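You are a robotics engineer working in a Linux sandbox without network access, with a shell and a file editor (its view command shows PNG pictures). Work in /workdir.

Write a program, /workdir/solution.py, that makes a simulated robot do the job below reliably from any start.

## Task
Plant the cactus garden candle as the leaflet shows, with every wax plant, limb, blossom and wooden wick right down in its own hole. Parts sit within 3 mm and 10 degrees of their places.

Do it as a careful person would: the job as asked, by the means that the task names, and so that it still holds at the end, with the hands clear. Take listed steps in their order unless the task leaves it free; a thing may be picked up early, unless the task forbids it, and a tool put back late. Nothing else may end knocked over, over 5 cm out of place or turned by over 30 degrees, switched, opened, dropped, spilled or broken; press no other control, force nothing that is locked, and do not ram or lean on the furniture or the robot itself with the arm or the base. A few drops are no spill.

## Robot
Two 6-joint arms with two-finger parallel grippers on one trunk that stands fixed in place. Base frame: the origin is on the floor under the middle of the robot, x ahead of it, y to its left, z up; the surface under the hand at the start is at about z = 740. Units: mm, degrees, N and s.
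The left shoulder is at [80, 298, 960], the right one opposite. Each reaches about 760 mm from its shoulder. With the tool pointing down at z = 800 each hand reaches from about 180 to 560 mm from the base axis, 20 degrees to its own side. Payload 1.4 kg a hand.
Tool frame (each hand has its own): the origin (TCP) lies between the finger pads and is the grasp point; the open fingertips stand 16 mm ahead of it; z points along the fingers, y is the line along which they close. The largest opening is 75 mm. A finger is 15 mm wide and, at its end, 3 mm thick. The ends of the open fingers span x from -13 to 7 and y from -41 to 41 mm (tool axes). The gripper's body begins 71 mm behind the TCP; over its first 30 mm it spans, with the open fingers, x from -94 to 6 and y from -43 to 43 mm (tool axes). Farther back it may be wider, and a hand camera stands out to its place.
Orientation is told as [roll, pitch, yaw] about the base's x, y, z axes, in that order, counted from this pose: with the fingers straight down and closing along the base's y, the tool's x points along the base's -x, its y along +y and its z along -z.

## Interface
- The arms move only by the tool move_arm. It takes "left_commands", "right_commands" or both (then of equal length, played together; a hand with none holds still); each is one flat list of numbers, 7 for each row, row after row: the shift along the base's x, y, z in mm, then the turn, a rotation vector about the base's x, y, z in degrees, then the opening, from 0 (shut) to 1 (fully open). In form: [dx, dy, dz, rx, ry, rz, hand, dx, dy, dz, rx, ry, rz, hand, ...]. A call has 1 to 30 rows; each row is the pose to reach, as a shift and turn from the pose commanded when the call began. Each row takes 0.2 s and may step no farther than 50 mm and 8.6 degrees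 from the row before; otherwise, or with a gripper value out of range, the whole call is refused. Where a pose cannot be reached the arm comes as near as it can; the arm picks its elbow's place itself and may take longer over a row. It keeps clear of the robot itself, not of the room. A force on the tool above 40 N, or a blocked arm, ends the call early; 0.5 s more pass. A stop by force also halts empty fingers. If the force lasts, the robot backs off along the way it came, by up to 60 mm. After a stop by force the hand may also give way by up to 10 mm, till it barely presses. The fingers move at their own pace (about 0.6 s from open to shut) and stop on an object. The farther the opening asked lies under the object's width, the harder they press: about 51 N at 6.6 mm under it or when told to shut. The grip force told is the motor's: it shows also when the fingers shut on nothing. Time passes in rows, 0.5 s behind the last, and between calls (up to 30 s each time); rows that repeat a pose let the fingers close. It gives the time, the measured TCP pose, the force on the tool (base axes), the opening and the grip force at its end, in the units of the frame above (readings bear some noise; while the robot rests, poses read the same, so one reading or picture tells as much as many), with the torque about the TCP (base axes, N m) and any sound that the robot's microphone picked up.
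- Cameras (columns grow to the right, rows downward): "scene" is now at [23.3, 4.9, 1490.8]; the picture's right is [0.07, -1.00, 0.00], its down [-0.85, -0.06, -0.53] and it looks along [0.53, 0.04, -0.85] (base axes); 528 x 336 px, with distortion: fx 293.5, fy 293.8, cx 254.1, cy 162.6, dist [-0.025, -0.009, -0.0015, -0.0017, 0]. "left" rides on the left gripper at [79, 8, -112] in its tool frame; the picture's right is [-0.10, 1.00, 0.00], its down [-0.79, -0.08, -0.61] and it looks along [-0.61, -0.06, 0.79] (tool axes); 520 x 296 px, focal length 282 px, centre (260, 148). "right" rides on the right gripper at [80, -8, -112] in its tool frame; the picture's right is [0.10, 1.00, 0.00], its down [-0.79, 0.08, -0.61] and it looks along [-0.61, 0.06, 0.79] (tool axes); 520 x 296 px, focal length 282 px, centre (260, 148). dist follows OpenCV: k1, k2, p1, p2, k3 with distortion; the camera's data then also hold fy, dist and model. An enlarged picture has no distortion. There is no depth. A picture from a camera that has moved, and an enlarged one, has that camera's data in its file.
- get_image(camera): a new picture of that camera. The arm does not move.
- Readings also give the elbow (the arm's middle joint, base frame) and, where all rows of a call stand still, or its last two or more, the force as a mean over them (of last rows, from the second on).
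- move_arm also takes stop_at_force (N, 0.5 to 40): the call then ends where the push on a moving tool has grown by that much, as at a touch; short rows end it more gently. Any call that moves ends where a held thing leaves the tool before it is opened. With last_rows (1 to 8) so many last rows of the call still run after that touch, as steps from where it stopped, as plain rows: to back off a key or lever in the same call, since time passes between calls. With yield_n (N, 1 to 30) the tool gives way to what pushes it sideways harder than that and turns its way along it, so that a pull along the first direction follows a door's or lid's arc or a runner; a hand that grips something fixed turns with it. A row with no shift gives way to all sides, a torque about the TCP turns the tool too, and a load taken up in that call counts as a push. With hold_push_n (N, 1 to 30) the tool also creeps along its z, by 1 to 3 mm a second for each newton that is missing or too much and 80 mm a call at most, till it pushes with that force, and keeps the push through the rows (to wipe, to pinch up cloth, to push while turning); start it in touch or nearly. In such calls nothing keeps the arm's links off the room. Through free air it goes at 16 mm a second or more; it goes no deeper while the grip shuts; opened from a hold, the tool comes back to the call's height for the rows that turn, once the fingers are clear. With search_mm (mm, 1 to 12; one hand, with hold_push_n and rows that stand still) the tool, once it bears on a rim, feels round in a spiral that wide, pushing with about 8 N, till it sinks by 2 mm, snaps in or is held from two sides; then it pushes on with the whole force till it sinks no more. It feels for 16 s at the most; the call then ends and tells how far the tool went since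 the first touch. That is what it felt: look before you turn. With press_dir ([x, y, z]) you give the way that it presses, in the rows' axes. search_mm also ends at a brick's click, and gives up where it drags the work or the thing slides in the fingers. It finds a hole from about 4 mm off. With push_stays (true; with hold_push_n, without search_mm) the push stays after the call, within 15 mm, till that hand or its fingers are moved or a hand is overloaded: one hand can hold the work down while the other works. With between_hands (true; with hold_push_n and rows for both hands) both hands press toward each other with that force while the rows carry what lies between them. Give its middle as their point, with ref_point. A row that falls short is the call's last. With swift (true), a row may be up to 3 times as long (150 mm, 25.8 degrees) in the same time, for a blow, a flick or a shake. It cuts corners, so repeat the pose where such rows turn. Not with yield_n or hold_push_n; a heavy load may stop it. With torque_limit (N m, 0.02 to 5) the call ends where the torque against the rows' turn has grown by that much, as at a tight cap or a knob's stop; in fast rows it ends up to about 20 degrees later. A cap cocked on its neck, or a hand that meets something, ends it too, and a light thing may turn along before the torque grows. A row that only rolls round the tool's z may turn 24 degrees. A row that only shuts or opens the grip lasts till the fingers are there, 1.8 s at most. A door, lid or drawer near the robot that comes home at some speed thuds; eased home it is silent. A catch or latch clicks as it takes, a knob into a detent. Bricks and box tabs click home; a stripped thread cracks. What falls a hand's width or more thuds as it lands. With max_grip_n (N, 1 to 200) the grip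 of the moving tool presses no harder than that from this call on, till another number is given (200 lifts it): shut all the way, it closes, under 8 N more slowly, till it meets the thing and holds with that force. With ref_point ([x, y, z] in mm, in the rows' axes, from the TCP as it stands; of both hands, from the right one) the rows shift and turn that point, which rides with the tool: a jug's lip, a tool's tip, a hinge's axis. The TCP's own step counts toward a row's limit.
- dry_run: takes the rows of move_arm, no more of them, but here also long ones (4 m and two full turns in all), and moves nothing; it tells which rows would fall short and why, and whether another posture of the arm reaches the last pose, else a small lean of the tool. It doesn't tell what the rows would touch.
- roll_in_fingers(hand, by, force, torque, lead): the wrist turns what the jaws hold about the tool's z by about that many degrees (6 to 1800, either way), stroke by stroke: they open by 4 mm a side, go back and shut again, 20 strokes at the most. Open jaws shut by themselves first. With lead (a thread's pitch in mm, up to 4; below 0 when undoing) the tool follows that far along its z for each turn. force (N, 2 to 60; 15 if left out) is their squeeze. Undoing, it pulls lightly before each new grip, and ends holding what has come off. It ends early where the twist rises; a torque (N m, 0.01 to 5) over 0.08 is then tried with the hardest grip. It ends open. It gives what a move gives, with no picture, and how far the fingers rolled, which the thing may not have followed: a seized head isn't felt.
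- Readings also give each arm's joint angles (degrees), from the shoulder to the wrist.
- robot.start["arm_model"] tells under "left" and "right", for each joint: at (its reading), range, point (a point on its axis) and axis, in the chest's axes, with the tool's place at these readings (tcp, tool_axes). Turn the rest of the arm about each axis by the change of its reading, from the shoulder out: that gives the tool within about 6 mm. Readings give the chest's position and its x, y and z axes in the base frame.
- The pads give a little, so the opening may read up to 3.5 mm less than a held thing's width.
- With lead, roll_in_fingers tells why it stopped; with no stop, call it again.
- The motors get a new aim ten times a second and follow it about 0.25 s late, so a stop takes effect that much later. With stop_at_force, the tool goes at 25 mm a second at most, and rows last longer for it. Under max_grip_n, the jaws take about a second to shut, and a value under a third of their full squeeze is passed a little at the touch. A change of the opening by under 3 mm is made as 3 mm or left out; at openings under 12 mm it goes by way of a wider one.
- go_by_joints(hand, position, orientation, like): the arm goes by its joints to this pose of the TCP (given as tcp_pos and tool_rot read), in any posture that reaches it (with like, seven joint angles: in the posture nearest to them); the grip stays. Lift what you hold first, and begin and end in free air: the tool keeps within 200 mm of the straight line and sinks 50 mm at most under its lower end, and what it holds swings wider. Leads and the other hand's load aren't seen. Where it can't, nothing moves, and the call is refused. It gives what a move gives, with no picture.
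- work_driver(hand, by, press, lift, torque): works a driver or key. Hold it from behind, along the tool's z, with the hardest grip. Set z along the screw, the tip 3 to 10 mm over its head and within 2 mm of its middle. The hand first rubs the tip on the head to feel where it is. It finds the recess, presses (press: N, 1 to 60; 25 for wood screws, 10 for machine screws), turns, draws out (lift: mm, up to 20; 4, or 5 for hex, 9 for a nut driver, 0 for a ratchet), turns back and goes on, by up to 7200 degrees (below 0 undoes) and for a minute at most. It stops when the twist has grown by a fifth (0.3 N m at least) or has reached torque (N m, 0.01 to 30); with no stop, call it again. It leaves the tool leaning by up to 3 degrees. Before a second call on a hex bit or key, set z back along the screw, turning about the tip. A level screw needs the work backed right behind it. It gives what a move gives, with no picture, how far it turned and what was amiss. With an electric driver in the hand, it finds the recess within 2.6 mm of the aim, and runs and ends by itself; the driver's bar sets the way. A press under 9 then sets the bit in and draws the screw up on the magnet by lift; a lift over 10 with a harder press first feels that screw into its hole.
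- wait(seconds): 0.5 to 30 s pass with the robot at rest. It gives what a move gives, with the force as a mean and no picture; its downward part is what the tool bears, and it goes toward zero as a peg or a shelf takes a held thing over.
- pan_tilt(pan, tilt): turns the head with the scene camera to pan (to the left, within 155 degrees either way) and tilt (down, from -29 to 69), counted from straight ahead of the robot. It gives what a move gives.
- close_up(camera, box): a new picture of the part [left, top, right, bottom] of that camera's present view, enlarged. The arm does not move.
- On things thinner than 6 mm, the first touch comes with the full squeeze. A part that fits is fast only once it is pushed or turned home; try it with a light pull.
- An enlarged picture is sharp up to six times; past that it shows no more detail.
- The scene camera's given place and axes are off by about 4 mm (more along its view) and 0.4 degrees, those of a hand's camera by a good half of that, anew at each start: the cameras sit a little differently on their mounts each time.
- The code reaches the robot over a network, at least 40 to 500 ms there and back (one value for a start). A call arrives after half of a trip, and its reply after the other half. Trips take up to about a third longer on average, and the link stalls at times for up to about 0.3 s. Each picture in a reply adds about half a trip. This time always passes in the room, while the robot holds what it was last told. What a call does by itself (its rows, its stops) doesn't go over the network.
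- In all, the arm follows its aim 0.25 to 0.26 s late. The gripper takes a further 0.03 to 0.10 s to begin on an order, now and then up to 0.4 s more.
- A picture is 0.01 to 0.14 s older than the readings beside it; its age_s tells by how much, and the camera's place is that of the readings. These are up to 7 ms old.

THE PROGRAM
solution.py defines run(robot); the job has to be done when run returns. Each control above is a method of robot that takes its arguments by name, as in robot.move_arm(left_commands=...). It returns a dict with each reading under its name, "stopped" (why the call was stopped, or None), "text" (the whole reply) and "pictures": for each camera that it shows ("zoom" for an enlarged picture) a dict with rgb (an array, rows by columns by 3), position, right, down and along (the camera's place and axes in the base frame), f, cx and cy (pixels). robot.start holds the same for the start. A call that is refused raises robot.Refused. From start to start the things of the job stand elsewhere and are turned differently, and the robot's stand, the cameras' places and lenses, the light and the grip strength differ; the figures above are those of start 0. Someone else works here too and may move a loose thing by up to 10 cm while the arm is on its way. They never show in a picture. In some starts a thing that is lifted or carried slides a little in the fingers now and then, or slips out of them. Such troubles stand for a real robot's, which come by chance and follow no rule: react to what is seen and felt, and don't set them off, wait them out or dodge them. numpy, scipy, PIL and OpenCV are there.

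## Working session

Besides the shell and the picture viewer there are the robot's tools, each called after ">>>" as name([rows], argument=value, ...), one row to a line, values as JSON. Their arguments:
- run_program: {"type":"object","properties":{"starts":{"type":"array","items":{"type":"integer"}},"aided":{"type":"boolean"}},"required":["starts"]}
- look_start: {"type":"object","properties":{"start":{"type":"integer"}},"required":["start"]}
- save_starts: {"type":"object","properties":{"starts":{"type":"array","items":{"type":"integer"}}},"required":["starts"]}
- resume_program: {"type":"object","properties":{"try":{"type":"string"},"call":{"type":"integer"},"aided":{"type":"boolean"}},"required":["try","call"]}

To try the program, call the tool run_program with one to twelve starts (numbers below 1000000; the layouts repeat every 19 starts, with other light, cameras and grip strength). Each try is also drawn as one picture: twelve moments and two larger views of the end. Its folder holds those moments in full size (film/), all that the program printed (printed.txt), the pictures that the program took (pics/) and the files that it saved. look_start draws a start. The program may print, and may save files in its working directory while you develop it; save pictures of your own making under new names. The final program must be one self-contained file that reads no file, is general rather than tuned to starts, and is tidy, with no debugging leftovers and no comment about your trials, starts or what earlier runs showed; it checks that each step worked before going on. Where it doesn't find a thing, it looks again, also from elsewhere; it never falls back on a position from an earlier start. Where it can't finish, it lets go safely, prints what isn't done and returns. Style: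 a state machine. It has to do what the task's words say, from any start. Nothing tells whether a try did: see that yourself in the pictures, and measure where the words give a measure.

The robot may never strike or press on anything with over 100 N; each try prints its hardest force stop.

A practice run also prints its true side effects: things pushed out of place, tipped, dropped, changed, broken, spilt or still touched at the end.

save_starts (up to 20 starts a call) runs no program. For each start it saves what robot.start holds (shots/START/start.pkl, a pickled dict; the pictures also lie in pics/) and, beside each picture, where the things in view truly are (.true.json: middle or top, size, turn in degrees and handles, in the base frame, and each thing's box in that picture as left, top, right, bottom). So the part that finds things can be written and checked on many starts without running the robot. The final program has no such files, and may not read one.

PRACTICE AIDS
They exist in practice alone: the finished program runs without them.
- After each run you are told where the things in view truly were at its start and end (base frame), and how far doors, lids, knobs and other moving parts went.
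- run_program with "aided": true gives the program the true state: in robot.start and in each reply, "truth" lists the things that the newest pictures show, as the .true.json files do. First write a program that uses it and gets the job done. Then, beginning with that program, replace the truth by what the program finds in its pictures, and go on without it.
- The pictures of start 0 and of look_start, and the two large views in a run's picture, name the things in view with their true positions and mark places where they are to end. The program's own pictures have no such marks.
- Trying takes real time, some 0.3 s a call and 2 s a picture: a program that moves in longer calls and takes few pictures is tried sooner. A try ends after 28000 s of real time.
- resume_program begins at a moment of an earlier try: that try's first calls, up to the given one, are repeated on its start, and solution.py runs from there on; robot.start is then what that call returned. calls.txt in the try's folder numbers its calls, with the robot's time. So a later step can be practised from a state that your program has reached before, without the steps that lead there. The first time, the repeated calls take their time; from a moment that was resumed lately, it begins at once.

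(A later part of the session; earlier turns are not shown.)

```bash
cd /workdir && wc -l src/* && cat build.sh && cat src/00_head.py src/10_kin.py src/20_board.py
```

```text
   10 src/00_head.py
  127 src/10_kin.py
   18 src/20_board.py
   97 src/25_shapes.py
   36 src/26_gripper.py
  134 src/28_terrain.py
  220 src/30_view.py
  332 src/35_fit.py
  289 src/50_robot.py
  184 src/60_room.py
   45 src/dev1.py
   33 src/dev2.py
   24 src/dev3.py
    5 src/head.py
  119 src/kin.py
 1673 total
cd /workdir; cat src/[0-9]*.py "$@" > solution.py
from functools import cached_property

import cv2
import numpy as np
from scipy import ndimage
from scipy.spatial import ConvexHull, cKDTree
from scipy.spatial.distance import cdist
from scipy.spatial.transform import Rotation


# ---------------------------------------------------------------- geometry
UP = np.array([0.0, 0, 1])


def rotation(v):
    return cv2.Rodrigues(np.asarray(v, float))[0]


def rotvec(R):
    return Rotation.from_matrix(R).as_rotvec()


def axis_turn(axis, degrees):
    """Rotation matrices about axis 0, 1 or 2, one for each of the angles."""
    a = np.radians(np.asarray(degrees, float))
    R = np.zeros(a.shape + (3, 3))
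    i, j = (axis + 1) % 3, (axis + 2) % 3
    R[..., axis, axis] = 1
    R[..., i, i] = R[..., j, j] = np.cos(a)
    R[..., j, i] = np.sin(a)
    R[..., i, j] = -np.sin(a)
    return R


def frame(R=np.eye(3), p=(0, 0, 0)):
    R, p = np.asarray(R, float), np.asarray(p, float)
    T = np.zeros(np.broadcast_shapes(R.shape[:-2], p.shape[:-1]) + (4, 4))
    T[..., :3, :3], T[..., :3, 3], T[..., 3, 3] = R, p, 1
    return T


def inverse(T):
    Rt = np.swapaxes(T[..., :3, :3], -1, -2)
    return frame(Rt, -(Rt @ T[..., :3, 3:])[..., 0])


def apply(T, X):
    X = np.asarray(X, float)
    if X.ndim == 1:
        return T[..., :3, :3] @ X + T[..., :3, 3]
    return X @ np.swapaxes(T[..., :3, :3], -1, -2) + T[..., None, :3, 3]


def shifted(T, d):
    T = T.copy()
    T[..., :3, 3] += d
    return T


def twist(x):
    """Frames of small shifts x[..., :3] in mm and turns x[..., 3:] in degrees."""
    if x.ndim == 1:
        return frame(rotation(np.radians(x[3:])), x[:3])
    return frame(Rotation.from_rotvec(x[:, 3:], degrees=True).as_matrix(), x[:, :3])


def unit(v):
    return v / np.linalg.norm(v, axis=-1, keepdims=True)


def apart(A, B):
    """Distance in mm and angle in degrees between two frames."""
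    return (np.linalg.norm(A[:3, 3] - B[:3, 3]),
            np.degrees(np.linalg.norm(rotvec(A[:3, :3].T @ B[:3, :3]))))


def blend(A, B, t):
    R = rotation(t * rotvec(B[:3, :3] @ A[:3, :3].T)) @ A[:3, :3]
    return frame(R, A[:3, 3] + t * (B[:3, 3] - A[:3, 3]))


def tool_turn(heading, lean, roll=0.0):
    """Tool axes with the fingers leaning from straight down toward a heading."""
    return axis_turn(2, heading) @ axis_turn(1, -np.asarray(lean, float)) @ DOWN @ axis_turn(2, roll)


# -------------------------------------------------------------- kinematics
DOWN = np.diag([-1.0, 1.0, -1.0])
SIDE = {"left": 1, "right": -1}
OTHER = {"left": "right", "right": "left"}
UPPER_ARM, FOREARM, FOREARM_BEND, WRIST_LINK = 264.0, 252.24, 13.76, 74.0
WRIST_TO_TCP = np.array([44.03, 0.0, 166.3])
FLANGE = np.array([[0.0, 0, 1], [0, 1, 0], [-1, 0, 0]])
LOW = np.array([-120.0, -88, 17, -88, -88, -118])
HIGH = np.array([120.0, 118, 175, 88, 88, 118])


def links(hand, q):
    """Frames of the upper arm, forearm, wrist and tool for joints (heading, shoulder, elbow, pitch, yaw, roll)."""
    q = np.asarray(q, float)
    Rz = axis_turn(2, q[..., 0])
    fore = q[..., 1] + q[..., 2] - 90
    Ru, Rf, Rw = (Rz @ axis_turn(1, angle) for angle in (q[..., 1], fore - FOREARM_BEND, fore + q[..., 3]))
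    shoulder = np.array([60.0, 300.0 * SIDE[hand], 960.0]) + 20 * Rz[..., 0]
    elbow = shoulder + UPPER_ARM * Ru[..., 2]
    wrist = elbow + FOREARM * Rf[..., 0]
    R = Rw @ axis_turn(2, q[..., 4]) @ axis_turn(0, q[..., 5]) @ FLANGE
    tcp = wrist + WRIST_LINK * Rw[..., 0] + R @ WRIST_TO_TCP
    return frame(Ru, shoulder), frame(Rf, elbow), frame(Rw, wrist), frame(R, tcp)


def forward(hand, q):
    return links(hand, q)[-1]


def backward(hand, T):
    """Joints for tool frames, and the degrees that they keep from their ends."""
    R = T[..., :3, :3]
    c = T[..., :3, 3] - R @ WRIST_TO_TCP - np.array([60.0, 300.0 * SIDE[hand], 960.0])
    heading = np.degrees(np.arctan2(c[..., 1], c[..., 0]))
    M = axis_turn(2, -heading) @ R @ FLANGE.T
    yaw = np.degrees(np.arcsin(np.clip(M[..., 1, 0], -1, 1)))
    pitch = np.arctan2(-M[..., 2, 0], M[..., 0, 0])
    roll = np.degrees(np.arctan2(-M[..., 1, 2], M[..., 1, 1]))
    r = np.hypot(c[..., 0], c[..., 1]) - 20 - WRIST_LINK * np.cos(pitch)
    z = c[..., 2] + WRIST_LINK * np.sin(pitch)
    cos = (r * r + z * z - UPPER_ARM ** 2 - FOREARM ** 2) / (2 * UPPER_ARM * FOREARM)
    bend = np.arccos(np.clip(cos, -1, 1))
    shoulder = np.degrees(np.arctan2(r, z) - np.arctan2(FOREARM * np.sin(bend), UPPER_ARM + FOREARM * np.cos(bend)))
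    elbow = np.degrees(bend) + FOREARM_BEND
    q = np.stack([heading, shoulder, elbow, np.degrees(pitch) - shoulder - elbow + 90, yaw, roll], -1)
    return q, np.minimum(q - LOW, HIGH - q).min(-1) - 100 * np.maximum(cos - 1, 0)


def read_pose(reply, hand):
    R = Rotation.from_euler("xyz", reply[hand + "_tool_rot"], degrees=True).as_matrix()
    return frame(R @ DOWN, reply[hand + "_tcp_pos"])


# --------------------------------------------------------------- the board
# Places are told in the board's frame: x and y from the middle of the trough,
# x toward the leaflet, and z from the floor.
TABLE, BOARD, STAND_TOP, WAX, RIM = 740.0, 749.0, 763.0, 783.0, 785.0
CHAMFER = 0.8
ROUND, WIDE_SLOT, THIN_SLOT = (5.6, 5.6), (5.0, 12.0), (2.6, 12.6)
TROUGH_HOLES = {
    "large barrel": (26, 98, ROUND), "trunk": (30, 5, WIDE_SLOT), "large pad": (30, -94, WIDE_SLOT),
    "left wick": (2, 55, THIN_SLOT), "right wick": (2, -48, THIN_SLOT),
    "purple rosette": (-34, 112, ROUND), "green rosette": (-34, 68, ROUND), "small barrel": (-32, 20, ROUND),
    "red rosette": (-34, -28, ROUND), "blue rosette": (-34, -71, ROUND), "white rosette": (-34, -114, ROUND)}
STANDS = np.array([(x, side * y, STAND_TOP) for x in (40, -55, -150) for y in (200, 275, 350) for side in (1, -1)])
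SLOTTED_STANDS = {(40, 275): 0, (40, -200): 0, (-55, 200): 90, (-55, 275): 90, (-150, -275): 90, (-150, -350): 90}
ROUND_STANDS = np.array([stand for stand in STANDS if tuple(stand[:2]) not in SLOTTED_STANDS])
MARKS = np.vstack([[(x, y, WAX) for x, y, _ in TROUGH_HOLES.values()], ROUND_STANDS])
MARK_SIZES = np.array([size for _, _, size in TROUGH_HOLES.values()] + [ROUND] * len(ROUND_STANDS))
```

```bash
cd /workdir && cat src/25_shapes.py src/26_gripper.py src/28_terrain.py
```

```text
# --------------------------------------------------------------- the parts
# A part's frame has its origin on the top of its peg and z along its axis.
class Solid:
    """A convex body. Each corner may tell how far the true outline strays from it."""

    def __init__(self, points):
        points = np.asarray(points, float)
        hull = ConvexHull(points[:, :3])
        self.corners = points[hull.vertices, :3]
        self.stray = points[hull.vertices, 3] if points.shape[1] > 3 else np.zeros(len(hull.vertices))
        self.faces = points[hull.simplices, :3]
        self.planes = np.unique(hull.equations.round(4), axis=0)


def ring(z, rx, stray=0.2, ry=None, x=0.0):
    a = np.arange(20) * np.pi / 10
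    return np.c_[x + rx * np.cos(a), (ry or rx) * np.sin(a), np.full(20, z), np.full(20, stray)]


def turned(*profile, x=0.0):
    """A round body from rows of height, radius and, if it is ragged, stray."""
    return Solid(np.vstack([ring(*row, x=x) for row in profile]))


def block(xs, ys, zs, stray=0.15):
    return Solid([(x, y, z, stray) for x in xs for y in ys for z in zs])


def round_peg(stray=0.12):
    return turned((1, 3, stray), (-8, 3, stray), (-9, 2, stray))


def flat_peg(width, thickness):
    return Solid([(sx * (width / 2 - cut), sy * (thickness / 2 - cut), z, 0.15)
                  for sx in (-1, 1) for sy in (-1, 1) for z, cut in ((1, 0), (-8, 0), (-9, 1))])


def branch(x, z):
    across = np.vstack([ring(end, 7.3, 0.4) for end in (0, x)])[:, [2, 1, 0, 3]] + [0, 0, z - 17, 0]
    return [Solid(across), turned((z - 23, 6, 0.6), (z - 18, 8.5, 0.4), (z, 8.5, 0.3), x=x)]


def rosette(*head, stray=0.2):
    return [round_peg(stray), turned((0, 10.5, stray), (1.5, 13, stray), (3.5, 13, stray)),
            turned(*[(z, radius, 1) for z, radius in head])]


LEAVES = (4.5, 13.7), (7.5, 15.6), (12, 13.3), (17.5, 4.5)
SOLIDS = {
    "large barrel": [round_peg(), turned(*[(z, radius, 0.5) for z, radius in (
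        (0, 17), (4, 21.7), (10, 24.4), (17, 24.7), (23, 23.6), (28, 21.3), (33, 16.3), (38, 5.5))])],
    "small barrel": [round_peg(), turned(*[(z, radius, 0.5) for z, radius in (
        (0, 12.8), (3, 16.4), (8, 18.3), (14, 18.6), (21, 16.2), (25, 11.5), (28, 5.5))])],
    "trunk": [flat_peg(12, 5), turned((0, 12.7, 0.4), (76, 12.7, 0.4), (82, 10.8, 0.4), (87, 6.5, 0.4)),
              *branch(-32, 41), *branch(32, 53)],
    "large pad": [flat_peg(12, 5), Solid(np.vstack(
        [ring(z, rx, 0.6, ry) for z, rx, ry in ((0, 10, 5), (8, 16.5, 6.3), (18, 21.5, 7), (33, 24, 7))]
        + [ring(z, 6.8, 0.3, x=x) for z in (43, 52.6) for x in (-16, 16)]))],
    "small pad": [flat_peg(8, 4), Solid(np.vstack(
        [ring(z, rx, 0.3, ry, x) for z, rx, ry, x in ((0, 6, 3.6, 0), (7, 9.4, 4.6, 2), (16, 12.2, 5.2, 5.1),
                                                     (26, 10.6, 4.8, 7.8), (32.4, 4.4, 2.8, 9.8))]))],
    "wick": [block((-6, 6), (-1, 1), (-11, 23), 0.4)],
    "arm": [round_peg(), turned((0, 8.4, 0.3), (21, 8.5, 0.3), (27, 7.1, 0.3), (31, 3.8, 0.3))],
    "blossom": [round_peg(), turned((0, 7), (1.3, 9.3), (2.5, 9.3)),
                turned((3, 11, 0.8), (6, 10.5, 0.8), (11, 5.7, 0.8), (13, 2, 0.8))],
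    "leafy rosette": rosette(*LEAVES),
    "pale rosette": rosette(*LEAVES, stray=3),
    "plump rosette": rosette((3, 14), (6, 15.4), (12, 11.4), (18, 4)),
    "rose": rosette((5, 13), (10, 15.4), (15, 11.9), (18, 5)),
}
# The radii of the smooth undersides of parts that are rough above.
SOLES = {"large barrel": 14, "small barrel": 10, "blossom": 8} | {kind: 11.5 for kind in SOLIDS if "rose" in kind}
# The heights and radii of balls that come close to the ribbed parts.
BALLS = {"large barrel": (15.5, 23.5), "small barrel": (11.5, 17.7)}
MIDDLES = {kind: np.array([0, 0, max(solid.corners[:, 2].max() for solid in solids) / 2 - 3]) for kind, solids in SOLIDS.items()}
# In how many turns about its axis a part looks the same; a round one counts 36.
SYMMETRY = {kind: 36 for kind in SOLIDS} | {"trunk": 1, "small pad": 1, "large pad": 2, "wick": 2}
SPINS = {count: frame(axis_turn(2, np.arange(count) * 360 / count)) for count in (1, 2, 36)}


def attitudes(spins):
    """Turns of a part in steps of about 30 degrees, with so many degrees of spin about its axis."""
    return [axis_turn(2, heading) @ axis_turn(1, tilt) @ axis_turn(2, spin)
            for tilt, headings in ((0, 1), (30, 8), (50, 12), (90, 16), (135, 10), (180, 1))
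            for heading in np.arange(headings) * 360 / headings for spin in range(0, spins, 30)]


ATTITUDES = {1: attitudes(360), 2: attitudes(180), 36: attitudes(1)}


def unlike(kind, A, B):
    """Degrees between two turns of a part, as far as they can be told apart."""
    traces = np.einsum("ij,nji->n", A.T @ B, SPINS[SYMMETRY[kind]][:, :3, :3])
    cos = A[:, 2] @ B[:, 2] if SYMMETRY[kind] > 2 else (traces.max() - 1) / 2
    return np.degrees(np.arccos(np.clip(cos, -1, 1)))


# ------------------------------------------------------ the robot's outline
# A body is a list of solids with their frames.
def loft(*sections):
    """A solid through rectangles, each given as z, its two x and its two y."""
    return Solid([(x, y, z, 0.15) for z, xs, ys in sections for x in xs for y in ys])


def finger(side):
    """The pieces of one finger in the tool's frame, with the gripper shut."""
    rows = [(16, (-4, 5.5), (0, 2)), (14, (-6.5, 6.7), (0, 2.4)), (-10, (-28, 6.7), (0.6, 6.8)),
            (-35, (-52, 6.7), (2.5, 15)), (-58, (-92, 6.7), (4, 26)), (-71, (-92, 6.7), (4, 26))]
    rows = [(z, xs, side * np.array(ys)) for z, xs, ys in rows]
    return [loft(*rows[:3]), loft(*rows[2:4]), loft(*rows[3:])]


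def housing(side):
    """The gripper's case, its motor, and the camera on its stalk."""
    camera = frame(axis_turn(1, -37.6) @ axis_turn(2, 6 * side), [79.5, 8 * side, -112])
    stalk = (8 * side - 6, 8 * side + 6)
    return [block((-94, 6), (-43, 43), (-101, -71)), loft((-100, (-80, -8), (-36, 36)), (-205, (-80, -8), (-36, 36))),
            Solid(apply(camera, block((-12, 12), (-12, 12), (-23, 1)).corners)), block((-10, 85), stalk, (-130, -105))]


FINGERS = {side: finger(side) for side in (1, -1)}
HOUSING = {hand: housing(side) for hand, side in SIDE.items()}
LINKS = [block((-45, 45), (-42, 42), (-50, 305)),
         loft((-38, (-45, 275), (-35, 35)), (35, (-55, 275), (-35, 35)), (80, (-30, 70), (-40, 40))),
         block((-30, 108), (-34, 34), (-34, 86))]
SHOULDER = block((-58, 58), (-58, 58), (-80, 45))


def gripper(hand, tool, opening):
    return ([(solid, tool @ frame(p=[0, side * opening / 2, 0])) for side in FINGERS for solid in FINGERS[side]]
            + [(solid, tool) for solid in HOUSING[hand]])


# ------------------------------------------------------ heights and spacing
GRID_CORNER, GRID_SHAPE = np.array([-330, -660]), (660, 1320)
WALLS = 628.0
MARGINS = 1.5 ** np.arange(10)
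TIERS = 4
FIXTURES = ([block((-222.5, 102.5), (-405, 405), (TABLE, BOARD))]
            + [block((x - 13, x + 13), (y - 13, y + 13), (BOARD, STAND_TOP)) for x, y, _ in STANDS]
            + [block((-57.5, 57.5), (-135, 135), (BOARD, WAX))]
            + [block((s * 53, s * 57.5), (-135, 135), (BOARD, RIM)) for s in (1, -1)]
            + [block((-57.5, 57.5), (s * 130.5, s * 135), (BOARD, RIM)) for s in (1, -1)])


def cells(X):
    i, j = (np.clip((X[..., k] - GRID_CORNER[k]).astype(np.int32), 0, GRID_SHAPE[k] - 1) for k in (0, 1))
    return i * GRID_SHAPE[1] + j


def raise_ground(heights, body):
    """A copy of a map of millimetres over the table, with the top of a body added."""
    heights = heights.copy()
    for solid, pose in body:
        corners = apply(pose, solid.corners)[:, :2] - GRID_CORNER
        low, high = (np.clip(v, 0, GRID_SHAPE).astype(int) for v in (corners.min(0) - 1, corners.max(0) + 2))
        window = np.s_[low[0]:high[0], low[1]:high[1]]
        planes = solid.planes @ inverse(pose)
        upward = planes[:, 2] >= 0
        xy = np.moveaxis(np.mgrid[window], 0, -1) + GRID_CORNER + 0.5
        z = (0.2 - xy @ planes[:, :2].T - planes[:, 3]) / (planes[:, 2] + np.where(upward, 1e-4, -1e-4))
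        top, bottom = z[..., upward].min(-1), z[..., ~upward].max(-1)
        heights[window] = np.maximum(heights[window], np.clip(np.where(top >= bottom, top - TABLE, 0), 0, 255).round())
    return heights


GROUND = raise_ground(np.zeros(GRID_SHAPE, np.uint8), [(solid, np.eye(4)) for solid in FIXTURES])


def ground_at(X, heights=GROUND):
    return TABLE + heights.ravel()[cells(X)]


def gaps(X, solid, pose):
    """About how far the points lie outside a solid."""
    planes = (solid.planes @ inverse(pose)).astype(np.float32)
    return (planes[:, :3] @ X.reshape(-1, 3).T.astype(np.float32) + planes[:, 3:]).max(0).reshape(X.shape[:-1])


def hidden(X, eye, heights=GROUND, body=()):
    """Which points the ground or a body hides from an eye."""
    ray = np.asarray(eye) - X
    way = X[..., None, :] + unit(ray)[..., None, :] * np.arange(2, 110, 3.0)[:, None]
    found = (way[..., 2] < ground_at(way, heights) - 0.5).any(-1)
    for solid, pose in body:
        planes = solid.planes @ inverse(pose)
        slope = ray @ planes[:, :3].T + 1e-9
        share = -(X @ planes[:, :3].T + planes[:, 3]) / slope
        found |= np.where(slope < 0, share, 0).max(-1).clip(0) < np.where(slope > 0, share, 1).min(-1).clip(None, 1)
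    return found


class Cloud:
    """Points on the skin of some solids, each with the number of the margin that it needs at the least."""

    def __init__(self, solids, spacing, margin):
        shares = np.array([(a, b, 12 - a - b) for a in range(13) for b in range(13 - a)]) / 12
        X = np.vstack([solid.corners for solid in solids] + [(shares @ solid.faces).reshape(-1, 3) for solid in solids])
        tree, covered, kept = cKDTree(X), np.zeros(len(X), bool), []
        for k, radius in enumerate(spacing(X) + np.zeros(len(X))):
            if not covered[k]:
                kept.append(k)
                covered[tree.query_ball_point(X[k], radius)] = True
        self.points = X[kept]
        self.needs = np.rint(np.log(margin(self.points) + np.zeros(len(kept))) / np.log(MARGINS[1])).astype(int).clip(0, 6)


def from_tips(X):
    return np.hypot(np.maximum(np.abs(X[:, 0]) - 6, 0), 16 - X[:, 2])


def gripper_cloud(solids):
    return Cloud(solids, lambda X: 2.9 + 0.15 * from_tips(X), lambda X: 0.8 + 0.04 * from_tips(X))


FINGER_CLOUDS = {side: gripper_cloud(solids) for side, solids in FINGERS.items()}
HOUSING_CLOUDS = {hand: gripper_cloud(solids) for hand, solids in HOUSING.items()}
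LINK_CLOUDS = [Cloud([solid], lambda X: 45, lambda X: 8) for solid in LINKS]
PART_CLOUDS = {kind: Cloud(solids, lambda X: 5, lambda X: 1.5) for kind, solids in SOLIDS.items()}


def gripper_points(hand, opening):
    """Points of the gripper in the tool's frame, and the margins that they need."""
    points = [cloud.points + [0, side * opening / 2, 0] for side, cloud in FINGER_CLOUDS.items()]
    clouds = [*FINGER_CLOUDS.values(), HOUSING_CLOUDS[hand]]
    return np.vstack(points + [HOUSING_CLOUDS[hand].points]), np.concatenate([cloud.needs for cloud in clouds])


def room_from(X, needs, body):
    """For each set of points, how many tiers of margin it keeps from a body: 0 is too near."""
    least, margins = np.full(len(X), np.inf), np.broadcast_to(MARGINS[needs], X.shape[:2])
    middle = X[:, ::8].mean(1)
    reach = np.linalg.norm(X[:1] - middle[:1, None], axis=-1).max(initial=0) + 60
    for solid, pose in body:
        near = (least >= 1) & (gaps(middle, solid, pose) < reach)
        if near.any():
            least[near] = np.minimum(least[near], (gaps(X[near], solid, pose) / margins[near]).min(1))
    return np.searchsorted(MARGINS[:TIERS], least, side="right")


class Terrain:
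    """What a hand has to keep clear of: a map of heights, the walls, and one more body."""

    def __init__(self, heights, body):
        self.heights, self.body, self.levels = heights, body, []
        grown, done = heights, 0
        for margin in MARGINS:
            more = int(round(margin)) - done
            offsets = np.arange(-more, more + 1)
            grown, done = cv2.dilate(grown, (np.hypot(offsets, offsets[:, None]) < more + 0.5).astype(np.uint8)), done + more
            self.levels.append(grown.ravel())
        self.levels = np.concatenate(self.levels)

    def room(self, X, needs):
        """For each set of points, how many tiers of margin it keeps: 0 is too near."""
        needs = np.broadcast_to(needs, X.shape[:2])
        tiers, index = np.zeros(len(X), int), cells(X) + needs.astype(np.int32) * self.heights.size
        alive = np.flatnonzero((np.abs(X[..., 1]) < WALLS).all(1))
        for tier in range(TIERS):
            floor = self.levels[index[alive] + tier * self.heights.size] + (TABLE + MARGINS[needs[alive] + tier])
            alive = alive[(X[alive, :, 2] >= floor).all(1)]
            tiers[alive] += 1
        clear = tiers > 0
        tiers[clear] = np.minimum(tiers[clear], room_from(X[clear], needs[clear], self.body))
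        return tiers
```

```bash
cd /workdir && cat src/30_view.py
```

```text
# ----------------------------------------------------------------- pictures
# Each colour runs from its chroma in plain light to that in light thrown back by wood and wax.
COLOURS = {"blue": (-0.35 + 0.32j, -0.17 + 0.1j), "purple": (0.38 + 0.62j, 0.6 + 0.45j),
           "pink": (0.72 + 0.4j, 0.95 + 0.3j), "red": (1.0 + 0.03j, 1.4 - 0.1j), "brown": (0.55 - 0.46j, 0.75 - 0.62j),
           "orange": (0.62 - 1.0j, 0.95 - 1.3j), "yellow": (0.16 - 1.1j, 0.4 - 1.7j),
           "lime": (-0.13 - 0.82j, 0.03 - 1.15j), "green": (-0.72 - 0.58j, -0.3 - 0.75j),
           "teal": (-0.72 - 0.05j, -0.45 - 0.25j), "plain": (0j, 0.33 - 0.47j)}
BOARD_CHROMA = 0.08 - 0.11j


def off_colour(chroma, colour):
    a, b = COLOURS[colour]
    along = (chroma - a) / (b - a)
    return abs(b - a) * np.abs(along - np.clip(along.real, 0, 1))


def alike(a, b):
    """Whether two colours may be taken for each other."""
    return a == b or {a, b} in ({"green", "lime"}, {"green", "teal"}, {"lime", "yellow"}, {"pink", "red"},
                                {"pink", "purple"}, {"orange", "brown"}, {"teal", "blue"})


def colour_cast(views):
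    """The cast of a camera, from how it shows the board."""
    X = np.array([(x, y, BOARD) for x in range(-200, -70, 10) for y in range(-390, 400, 10)])
    chroma = np.concatenate([view.chroma[tuple(view.project(X[view.shows(X, 2)]).astype(int).T[::-1])] + view.cast
                             for view in views]) - BOARD_CHROMA
    chroma = chroma[np.abs(chroma) < 0.16]
    return complex(np.median(chroma.real), np.median(chroma.imag)) if len(chroma) > 50 else 0j


def given_pose(picture):
    u, _, vt = np.linalg.svd(np.array([picture["right"], picture["down"], picture["along"]]).T)
    return frame(u @ vt, picture["position"])


class View:
    """A picture with the place of its camera."""

    def __init__(self, picture, pose, cast=0j):
        self.rgb, self.f, self.cast = np.asarray(picture["rgb"]), picture["f"], cast
        self.centre = np.array([picture["cx"], picture["cy"]], float)
        self.size = np.array(self.rgb.shape[1::-1])
        self.given, self.pose, self.slack = given_pose(picture), pose, 1.0

    @cached_property
    def chroma(self):
        """Colour apart from brightness: red over green as the real part, blue over green as the imaginary one."""
        logs = np.log(cv2.GaussianBlur(self.rgb.astype(np.float32), (0, 0), 0.8) + 4)
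        return (logs[..., 0] - logs[..., 1] + 1j * (logs[..., 2] - logs[..., 1]) - self.cast).astype(np.complex64)

    @cached_property
    def nearest(self):
        """How far each pixel's chroma lies from the nearest colour of a part."""
        return np.min([off_colour(self.chroma, colour) for colour in COLOURS if colour != "plain"], axis=0)

    @cached_property
    def plain(self):
        return off_colour(self.chroma, "plain")

    @property
    def eye(self):
        return self.pose[:3, 3]

    def project(self, X, pose=None):
        Y = apply(inverse(self.pose if pose is None else pose), X)
        return self.centre + self.f * Y[..., :2] / np.maximum(Y[..., 2:], 1)

    def rays(self, uv):
        d = (np.asarray(uv, float) - self.centre) / self.f
        return unit(np.concatenate([d, np.ones_like(d[..., :1])], -1)) @ self.pose[:3, :3].T

    def ground(self, uv, z):
        d = self.rays(uv)
        return self.eye + d * (z - self.eye[2]) / d[..., 2:]

    def scale(self, X):
        """Pixels to the millimetre at these places."""
        return self.f / np.maximum((X - self.eye) @ self.pose[:3, 2], 1)

    def shows(self, X, border=0):
        uv = self.project(X)
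        return ((uv > border) & (uv < self.size - border)).all(-1) & (self.scale(X) < self.f / 30)


def dark_spots(rgb, size):
    """Column, row and area of the dark spots up to that size on even ground."""
    grey = cv2.GaussianBlur(rgb[..., :2].mean(2).astype(np.float32), (0, 0), 0.6)
    ground = cv2.morphologyEx(grey, cv2.MORPH_CLOSE, np.ones((size, size)))
    dark = 1 - grey / (ground + 1)
    labels, _ = ndimage.label((dark > 0.22) & (ground > 50))
    spots = []
    for label, (rows, cols) in enumerate(ndimage.find_objects(labels), 1):
        window = np.s_[max(rows.start - 3, 0):rows.stop + 3, max(cols.start - 3, 0):cols.stop + 3]
        spot = (labels[window] == label).astype(np.uint8)
        extent = (rows.stop - rows.start, cols.stop - cols.start)
        if spot.shape != (extent[0] + 6, extent[1] + 6) or max(extent) > 2.5 * size or spot.sum() < 4:
            continue
        near = cv2.dilate(spot, np.ones((3, 3))) > 0
        ring = grey[window][(cv2.dilate(spot, np.ones((5, 5))) > 0) & ~near]
        peak = dark[window][near].max()
        if peak > 0.3 and ring.min() > 0.72 * np.median(ring):
            weight = np.clip(dark[window] / peak - 0.3, 0, 0.4) * near / 0.4
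            row, col = ndimage.center_of_mass(weight)
            spots.append((cols.start - 2.5 + col, rows.start - 2.5 + row, weight.sum()))
    return np.array(spots).reshape(-1, 3)


def dark_mouths(view, holes, sizes):
    """Middles and areas in pixels of the dark parts of chamfered holes, and the sine of the view's slope."""
    sight = unit(holes - view.eye)
    sine = np.maximum(-sight[:, 2], 0.05)
    away = unit(sight * [1, 1, 0])
    hidden = CHAMFER * np.maximum(np.sqrt(1 - sine ** 2) / sine - 1, 0)
    share = np.maximum(1 - hidden * (np.abs(away[:, :2]) / sizes).max(1), 0.01)
    area = sizes.prod(1) * np.where(sizes[:, 0] == sizes[:, 1], np.pi / 4, 1) * share * sine
    slant = sight @ view.pose[:3, 2]
    return holes + away * hidden[:, None] / 2 - [0, 0, CHAMFER], area * view.scale(holes) ** 2 / np.maximum(slant, 0.3), sine


def find_trough(points):
    """The board's frame from dark spots that were laid out at the height of the wax."""
    spots, holes = points @ [1, 1j, 0], MARKS[:len(TROUGH_HOLES)] @ [1, 1j, 0]
    tree, best = cKDTree(points[:, :2]), (0, None)
    for a, b in ((5, 10), (0, 2), (6, 9)):
        factors = (spots[:, None] - spots) / (holes[a] - holes[b])
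        for i, j in np.argwhere(np.abs(np.abs(factors) - 1) < 0.05):
            laid = (np.append(holes, 0) - holes[a]) * factors[i, j] + spots[i]
            misses = tree.query(np.c_[laid.real, laid.imag][:-1])[0]
            score = np.maximum(1 - (misses / 4) ** 2, 0).sum()
            if score > best[0]:
                best = score, frame(axis_turn(2, np.angle(factors[i, j], deg=True)), [laid[-1].real, laid[-1].imag, 0])
    return best[1] if best[0] > 7 else None


class Calibration:
    """Learns a camera's errors from the holes of the trough and the stands.

    model(reading, x) gives the camera's frames for rows x of errors. These have
    a lasting part of about `spread`, and a part of about `play` that differs
    from picture to picture.
    """

    def __init__(self, model, spread, play):
        self.model, self.spread, self.play = model, np.array(spread, float), np.array(play, float)
        self.prior = np.zeros(len(spread))
        self.errors, self.doubt = self.prior.copy(), np.diag(self.spread ** 2)
        self.sightings = []

    def linearise(self, reading, view, X):
        steps = np.vstack([np.zeros(len(self.errors)), 0.01 * np.eye(len(self.errors))])
        uv = view.project(X, self.model(reading, self.errors + steps))
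        return uv[0], np.moveaxis(uv[1:] - uv[0], 0, -1) / 0.01

    def match(self, reading, view, free):
        """Pairs the free holes with dark spots, by the largest set of pairs that agree."""
        X, areas, sine = dark_mouths(view, MARKS, MARK_SIZES)
        seen = free & view.shows(X, -25) & (sine > 0.22) & (areas > 3)
        if not seen.any():
            return X[:0], X[:0, :2]
        X, areas = X[seen], areas[seen]
        spots = dark_spots(view.rgb, int(np.clip(9 * view.scale(X).max(), 11, 61)) | 1)
        uv, J = self.linearise(reading, view, X)
        fits = (spots[:, 2] > 0.5 * areas[:, None]) & (spots[:, 2] < 1.5 * areas[:, None] + 12)
        noise = (0.4 + 0.5 * np.sqrt(self.doubt[0, 0])) ** 2 * np.eye(2)

        def misfits(x, doubt):
            S = np.linalg.inv(J @ doubt @ J.transpose(0, 2, 1) + noise)
            miss = spots[:, :2] - (uv + J @ x)[:, None]
            return miss, S, np.where(fits, np.einsum("nmi,nij,nmj->nm", miss, S, miss), np.inf)

        def grow(i, j):
            x, doubt, pairs, cost = 0 * self.errors, self.doubt + np.diag(self.play ** 2), {}, 0
            while True:
                miss, S, misfit = misfits(x, doubt)
                if pairs:
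                    misfit[list(pairs)] = misfit[:, list(pairs.values())] = np.inf
                    i, j = np.unravel_index(misfit.argmin(), misfit.shape)
                if misfit[i, j] > 14:
                    return len(pairs) - cost / 20, pairs
                gain = doubt @ J[i].T @ S[i]
                x, doubt, cost = x + gain @ miss[i, j], doubt - gain @ J[i] @ doubt, cost + misfit[i, j]
                pairs[i] = j

        first = misfits(0 * self.errors, self.doubt + np.diag(self.play ** 2))[2]
        seeds = sorted(map(tuple, np.argwhere(first < 14)), key=lambda pair: first[pair])
        best, tried = (0, {}), set()
        for seed in seeds[:40]:
            if seed not in tried:
                grown = grow(*seed)
                tried |= set(grown[1].items())
                best = max(best, grown, key=lambda found: found[0])
        return X[list(best[1])], spots[list(best[1].values()), :2]

    def weigh(self, reading, view, X, seen):
        """Slopes and misses of one picture, and the weights that allow for its play."""
        uv, J = self.linearise(reading, view, X)
        J, miss = J.reshape(-1, len(self.errors)), (seen - uv).ravel()
        noise = np.repeat(0.15 ** 2 + (0.08 * view.scale(X)) ** 2, 2)
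        play = J * self.play ** 2 @ J.T
        left = noise * np.linalg.solve(play + J @ self.doubt @ J.T + np.diag(noise), miss)
        return J, miss, np.linalg.inv(play + np.diag(noise + left ** 2))

    def learn(self, reading, view, free):
        """Takes in a picture; gives the errors at that picture and the number of holes found."""
        X, seen = self.match(reading, view, free)
        if len(X) < (2 if len(self.sightings) > 4 else 7):
            return self.errors, 0
        if len(X) > 3:
            self.sightings = self.sightings[:12] + self.sightings[12:][-24:] + [(reading, view, X, seen)]
            for _ in range(4 if len(self.sightings) < 8 else 1):
                H, g = np.diag(self.spread ** -2.0), (self.prior - self.errors) / self.spread ** 2
                for J, miss, W in [self.weigh(*sighting) for sighting in self.sightings]:
                    H, g = H + J.T @ W @ J, g + J.T @ W @ miss
                self.doubt = np.linalg.inv(H)
                self.errors = self.errors + self.doubt @ g
        J, miss, W = self.weigh(reading, view, X, seen)
        return self.errors + self.play ** 2 * (J.T @ W @ miss), len(X)
```

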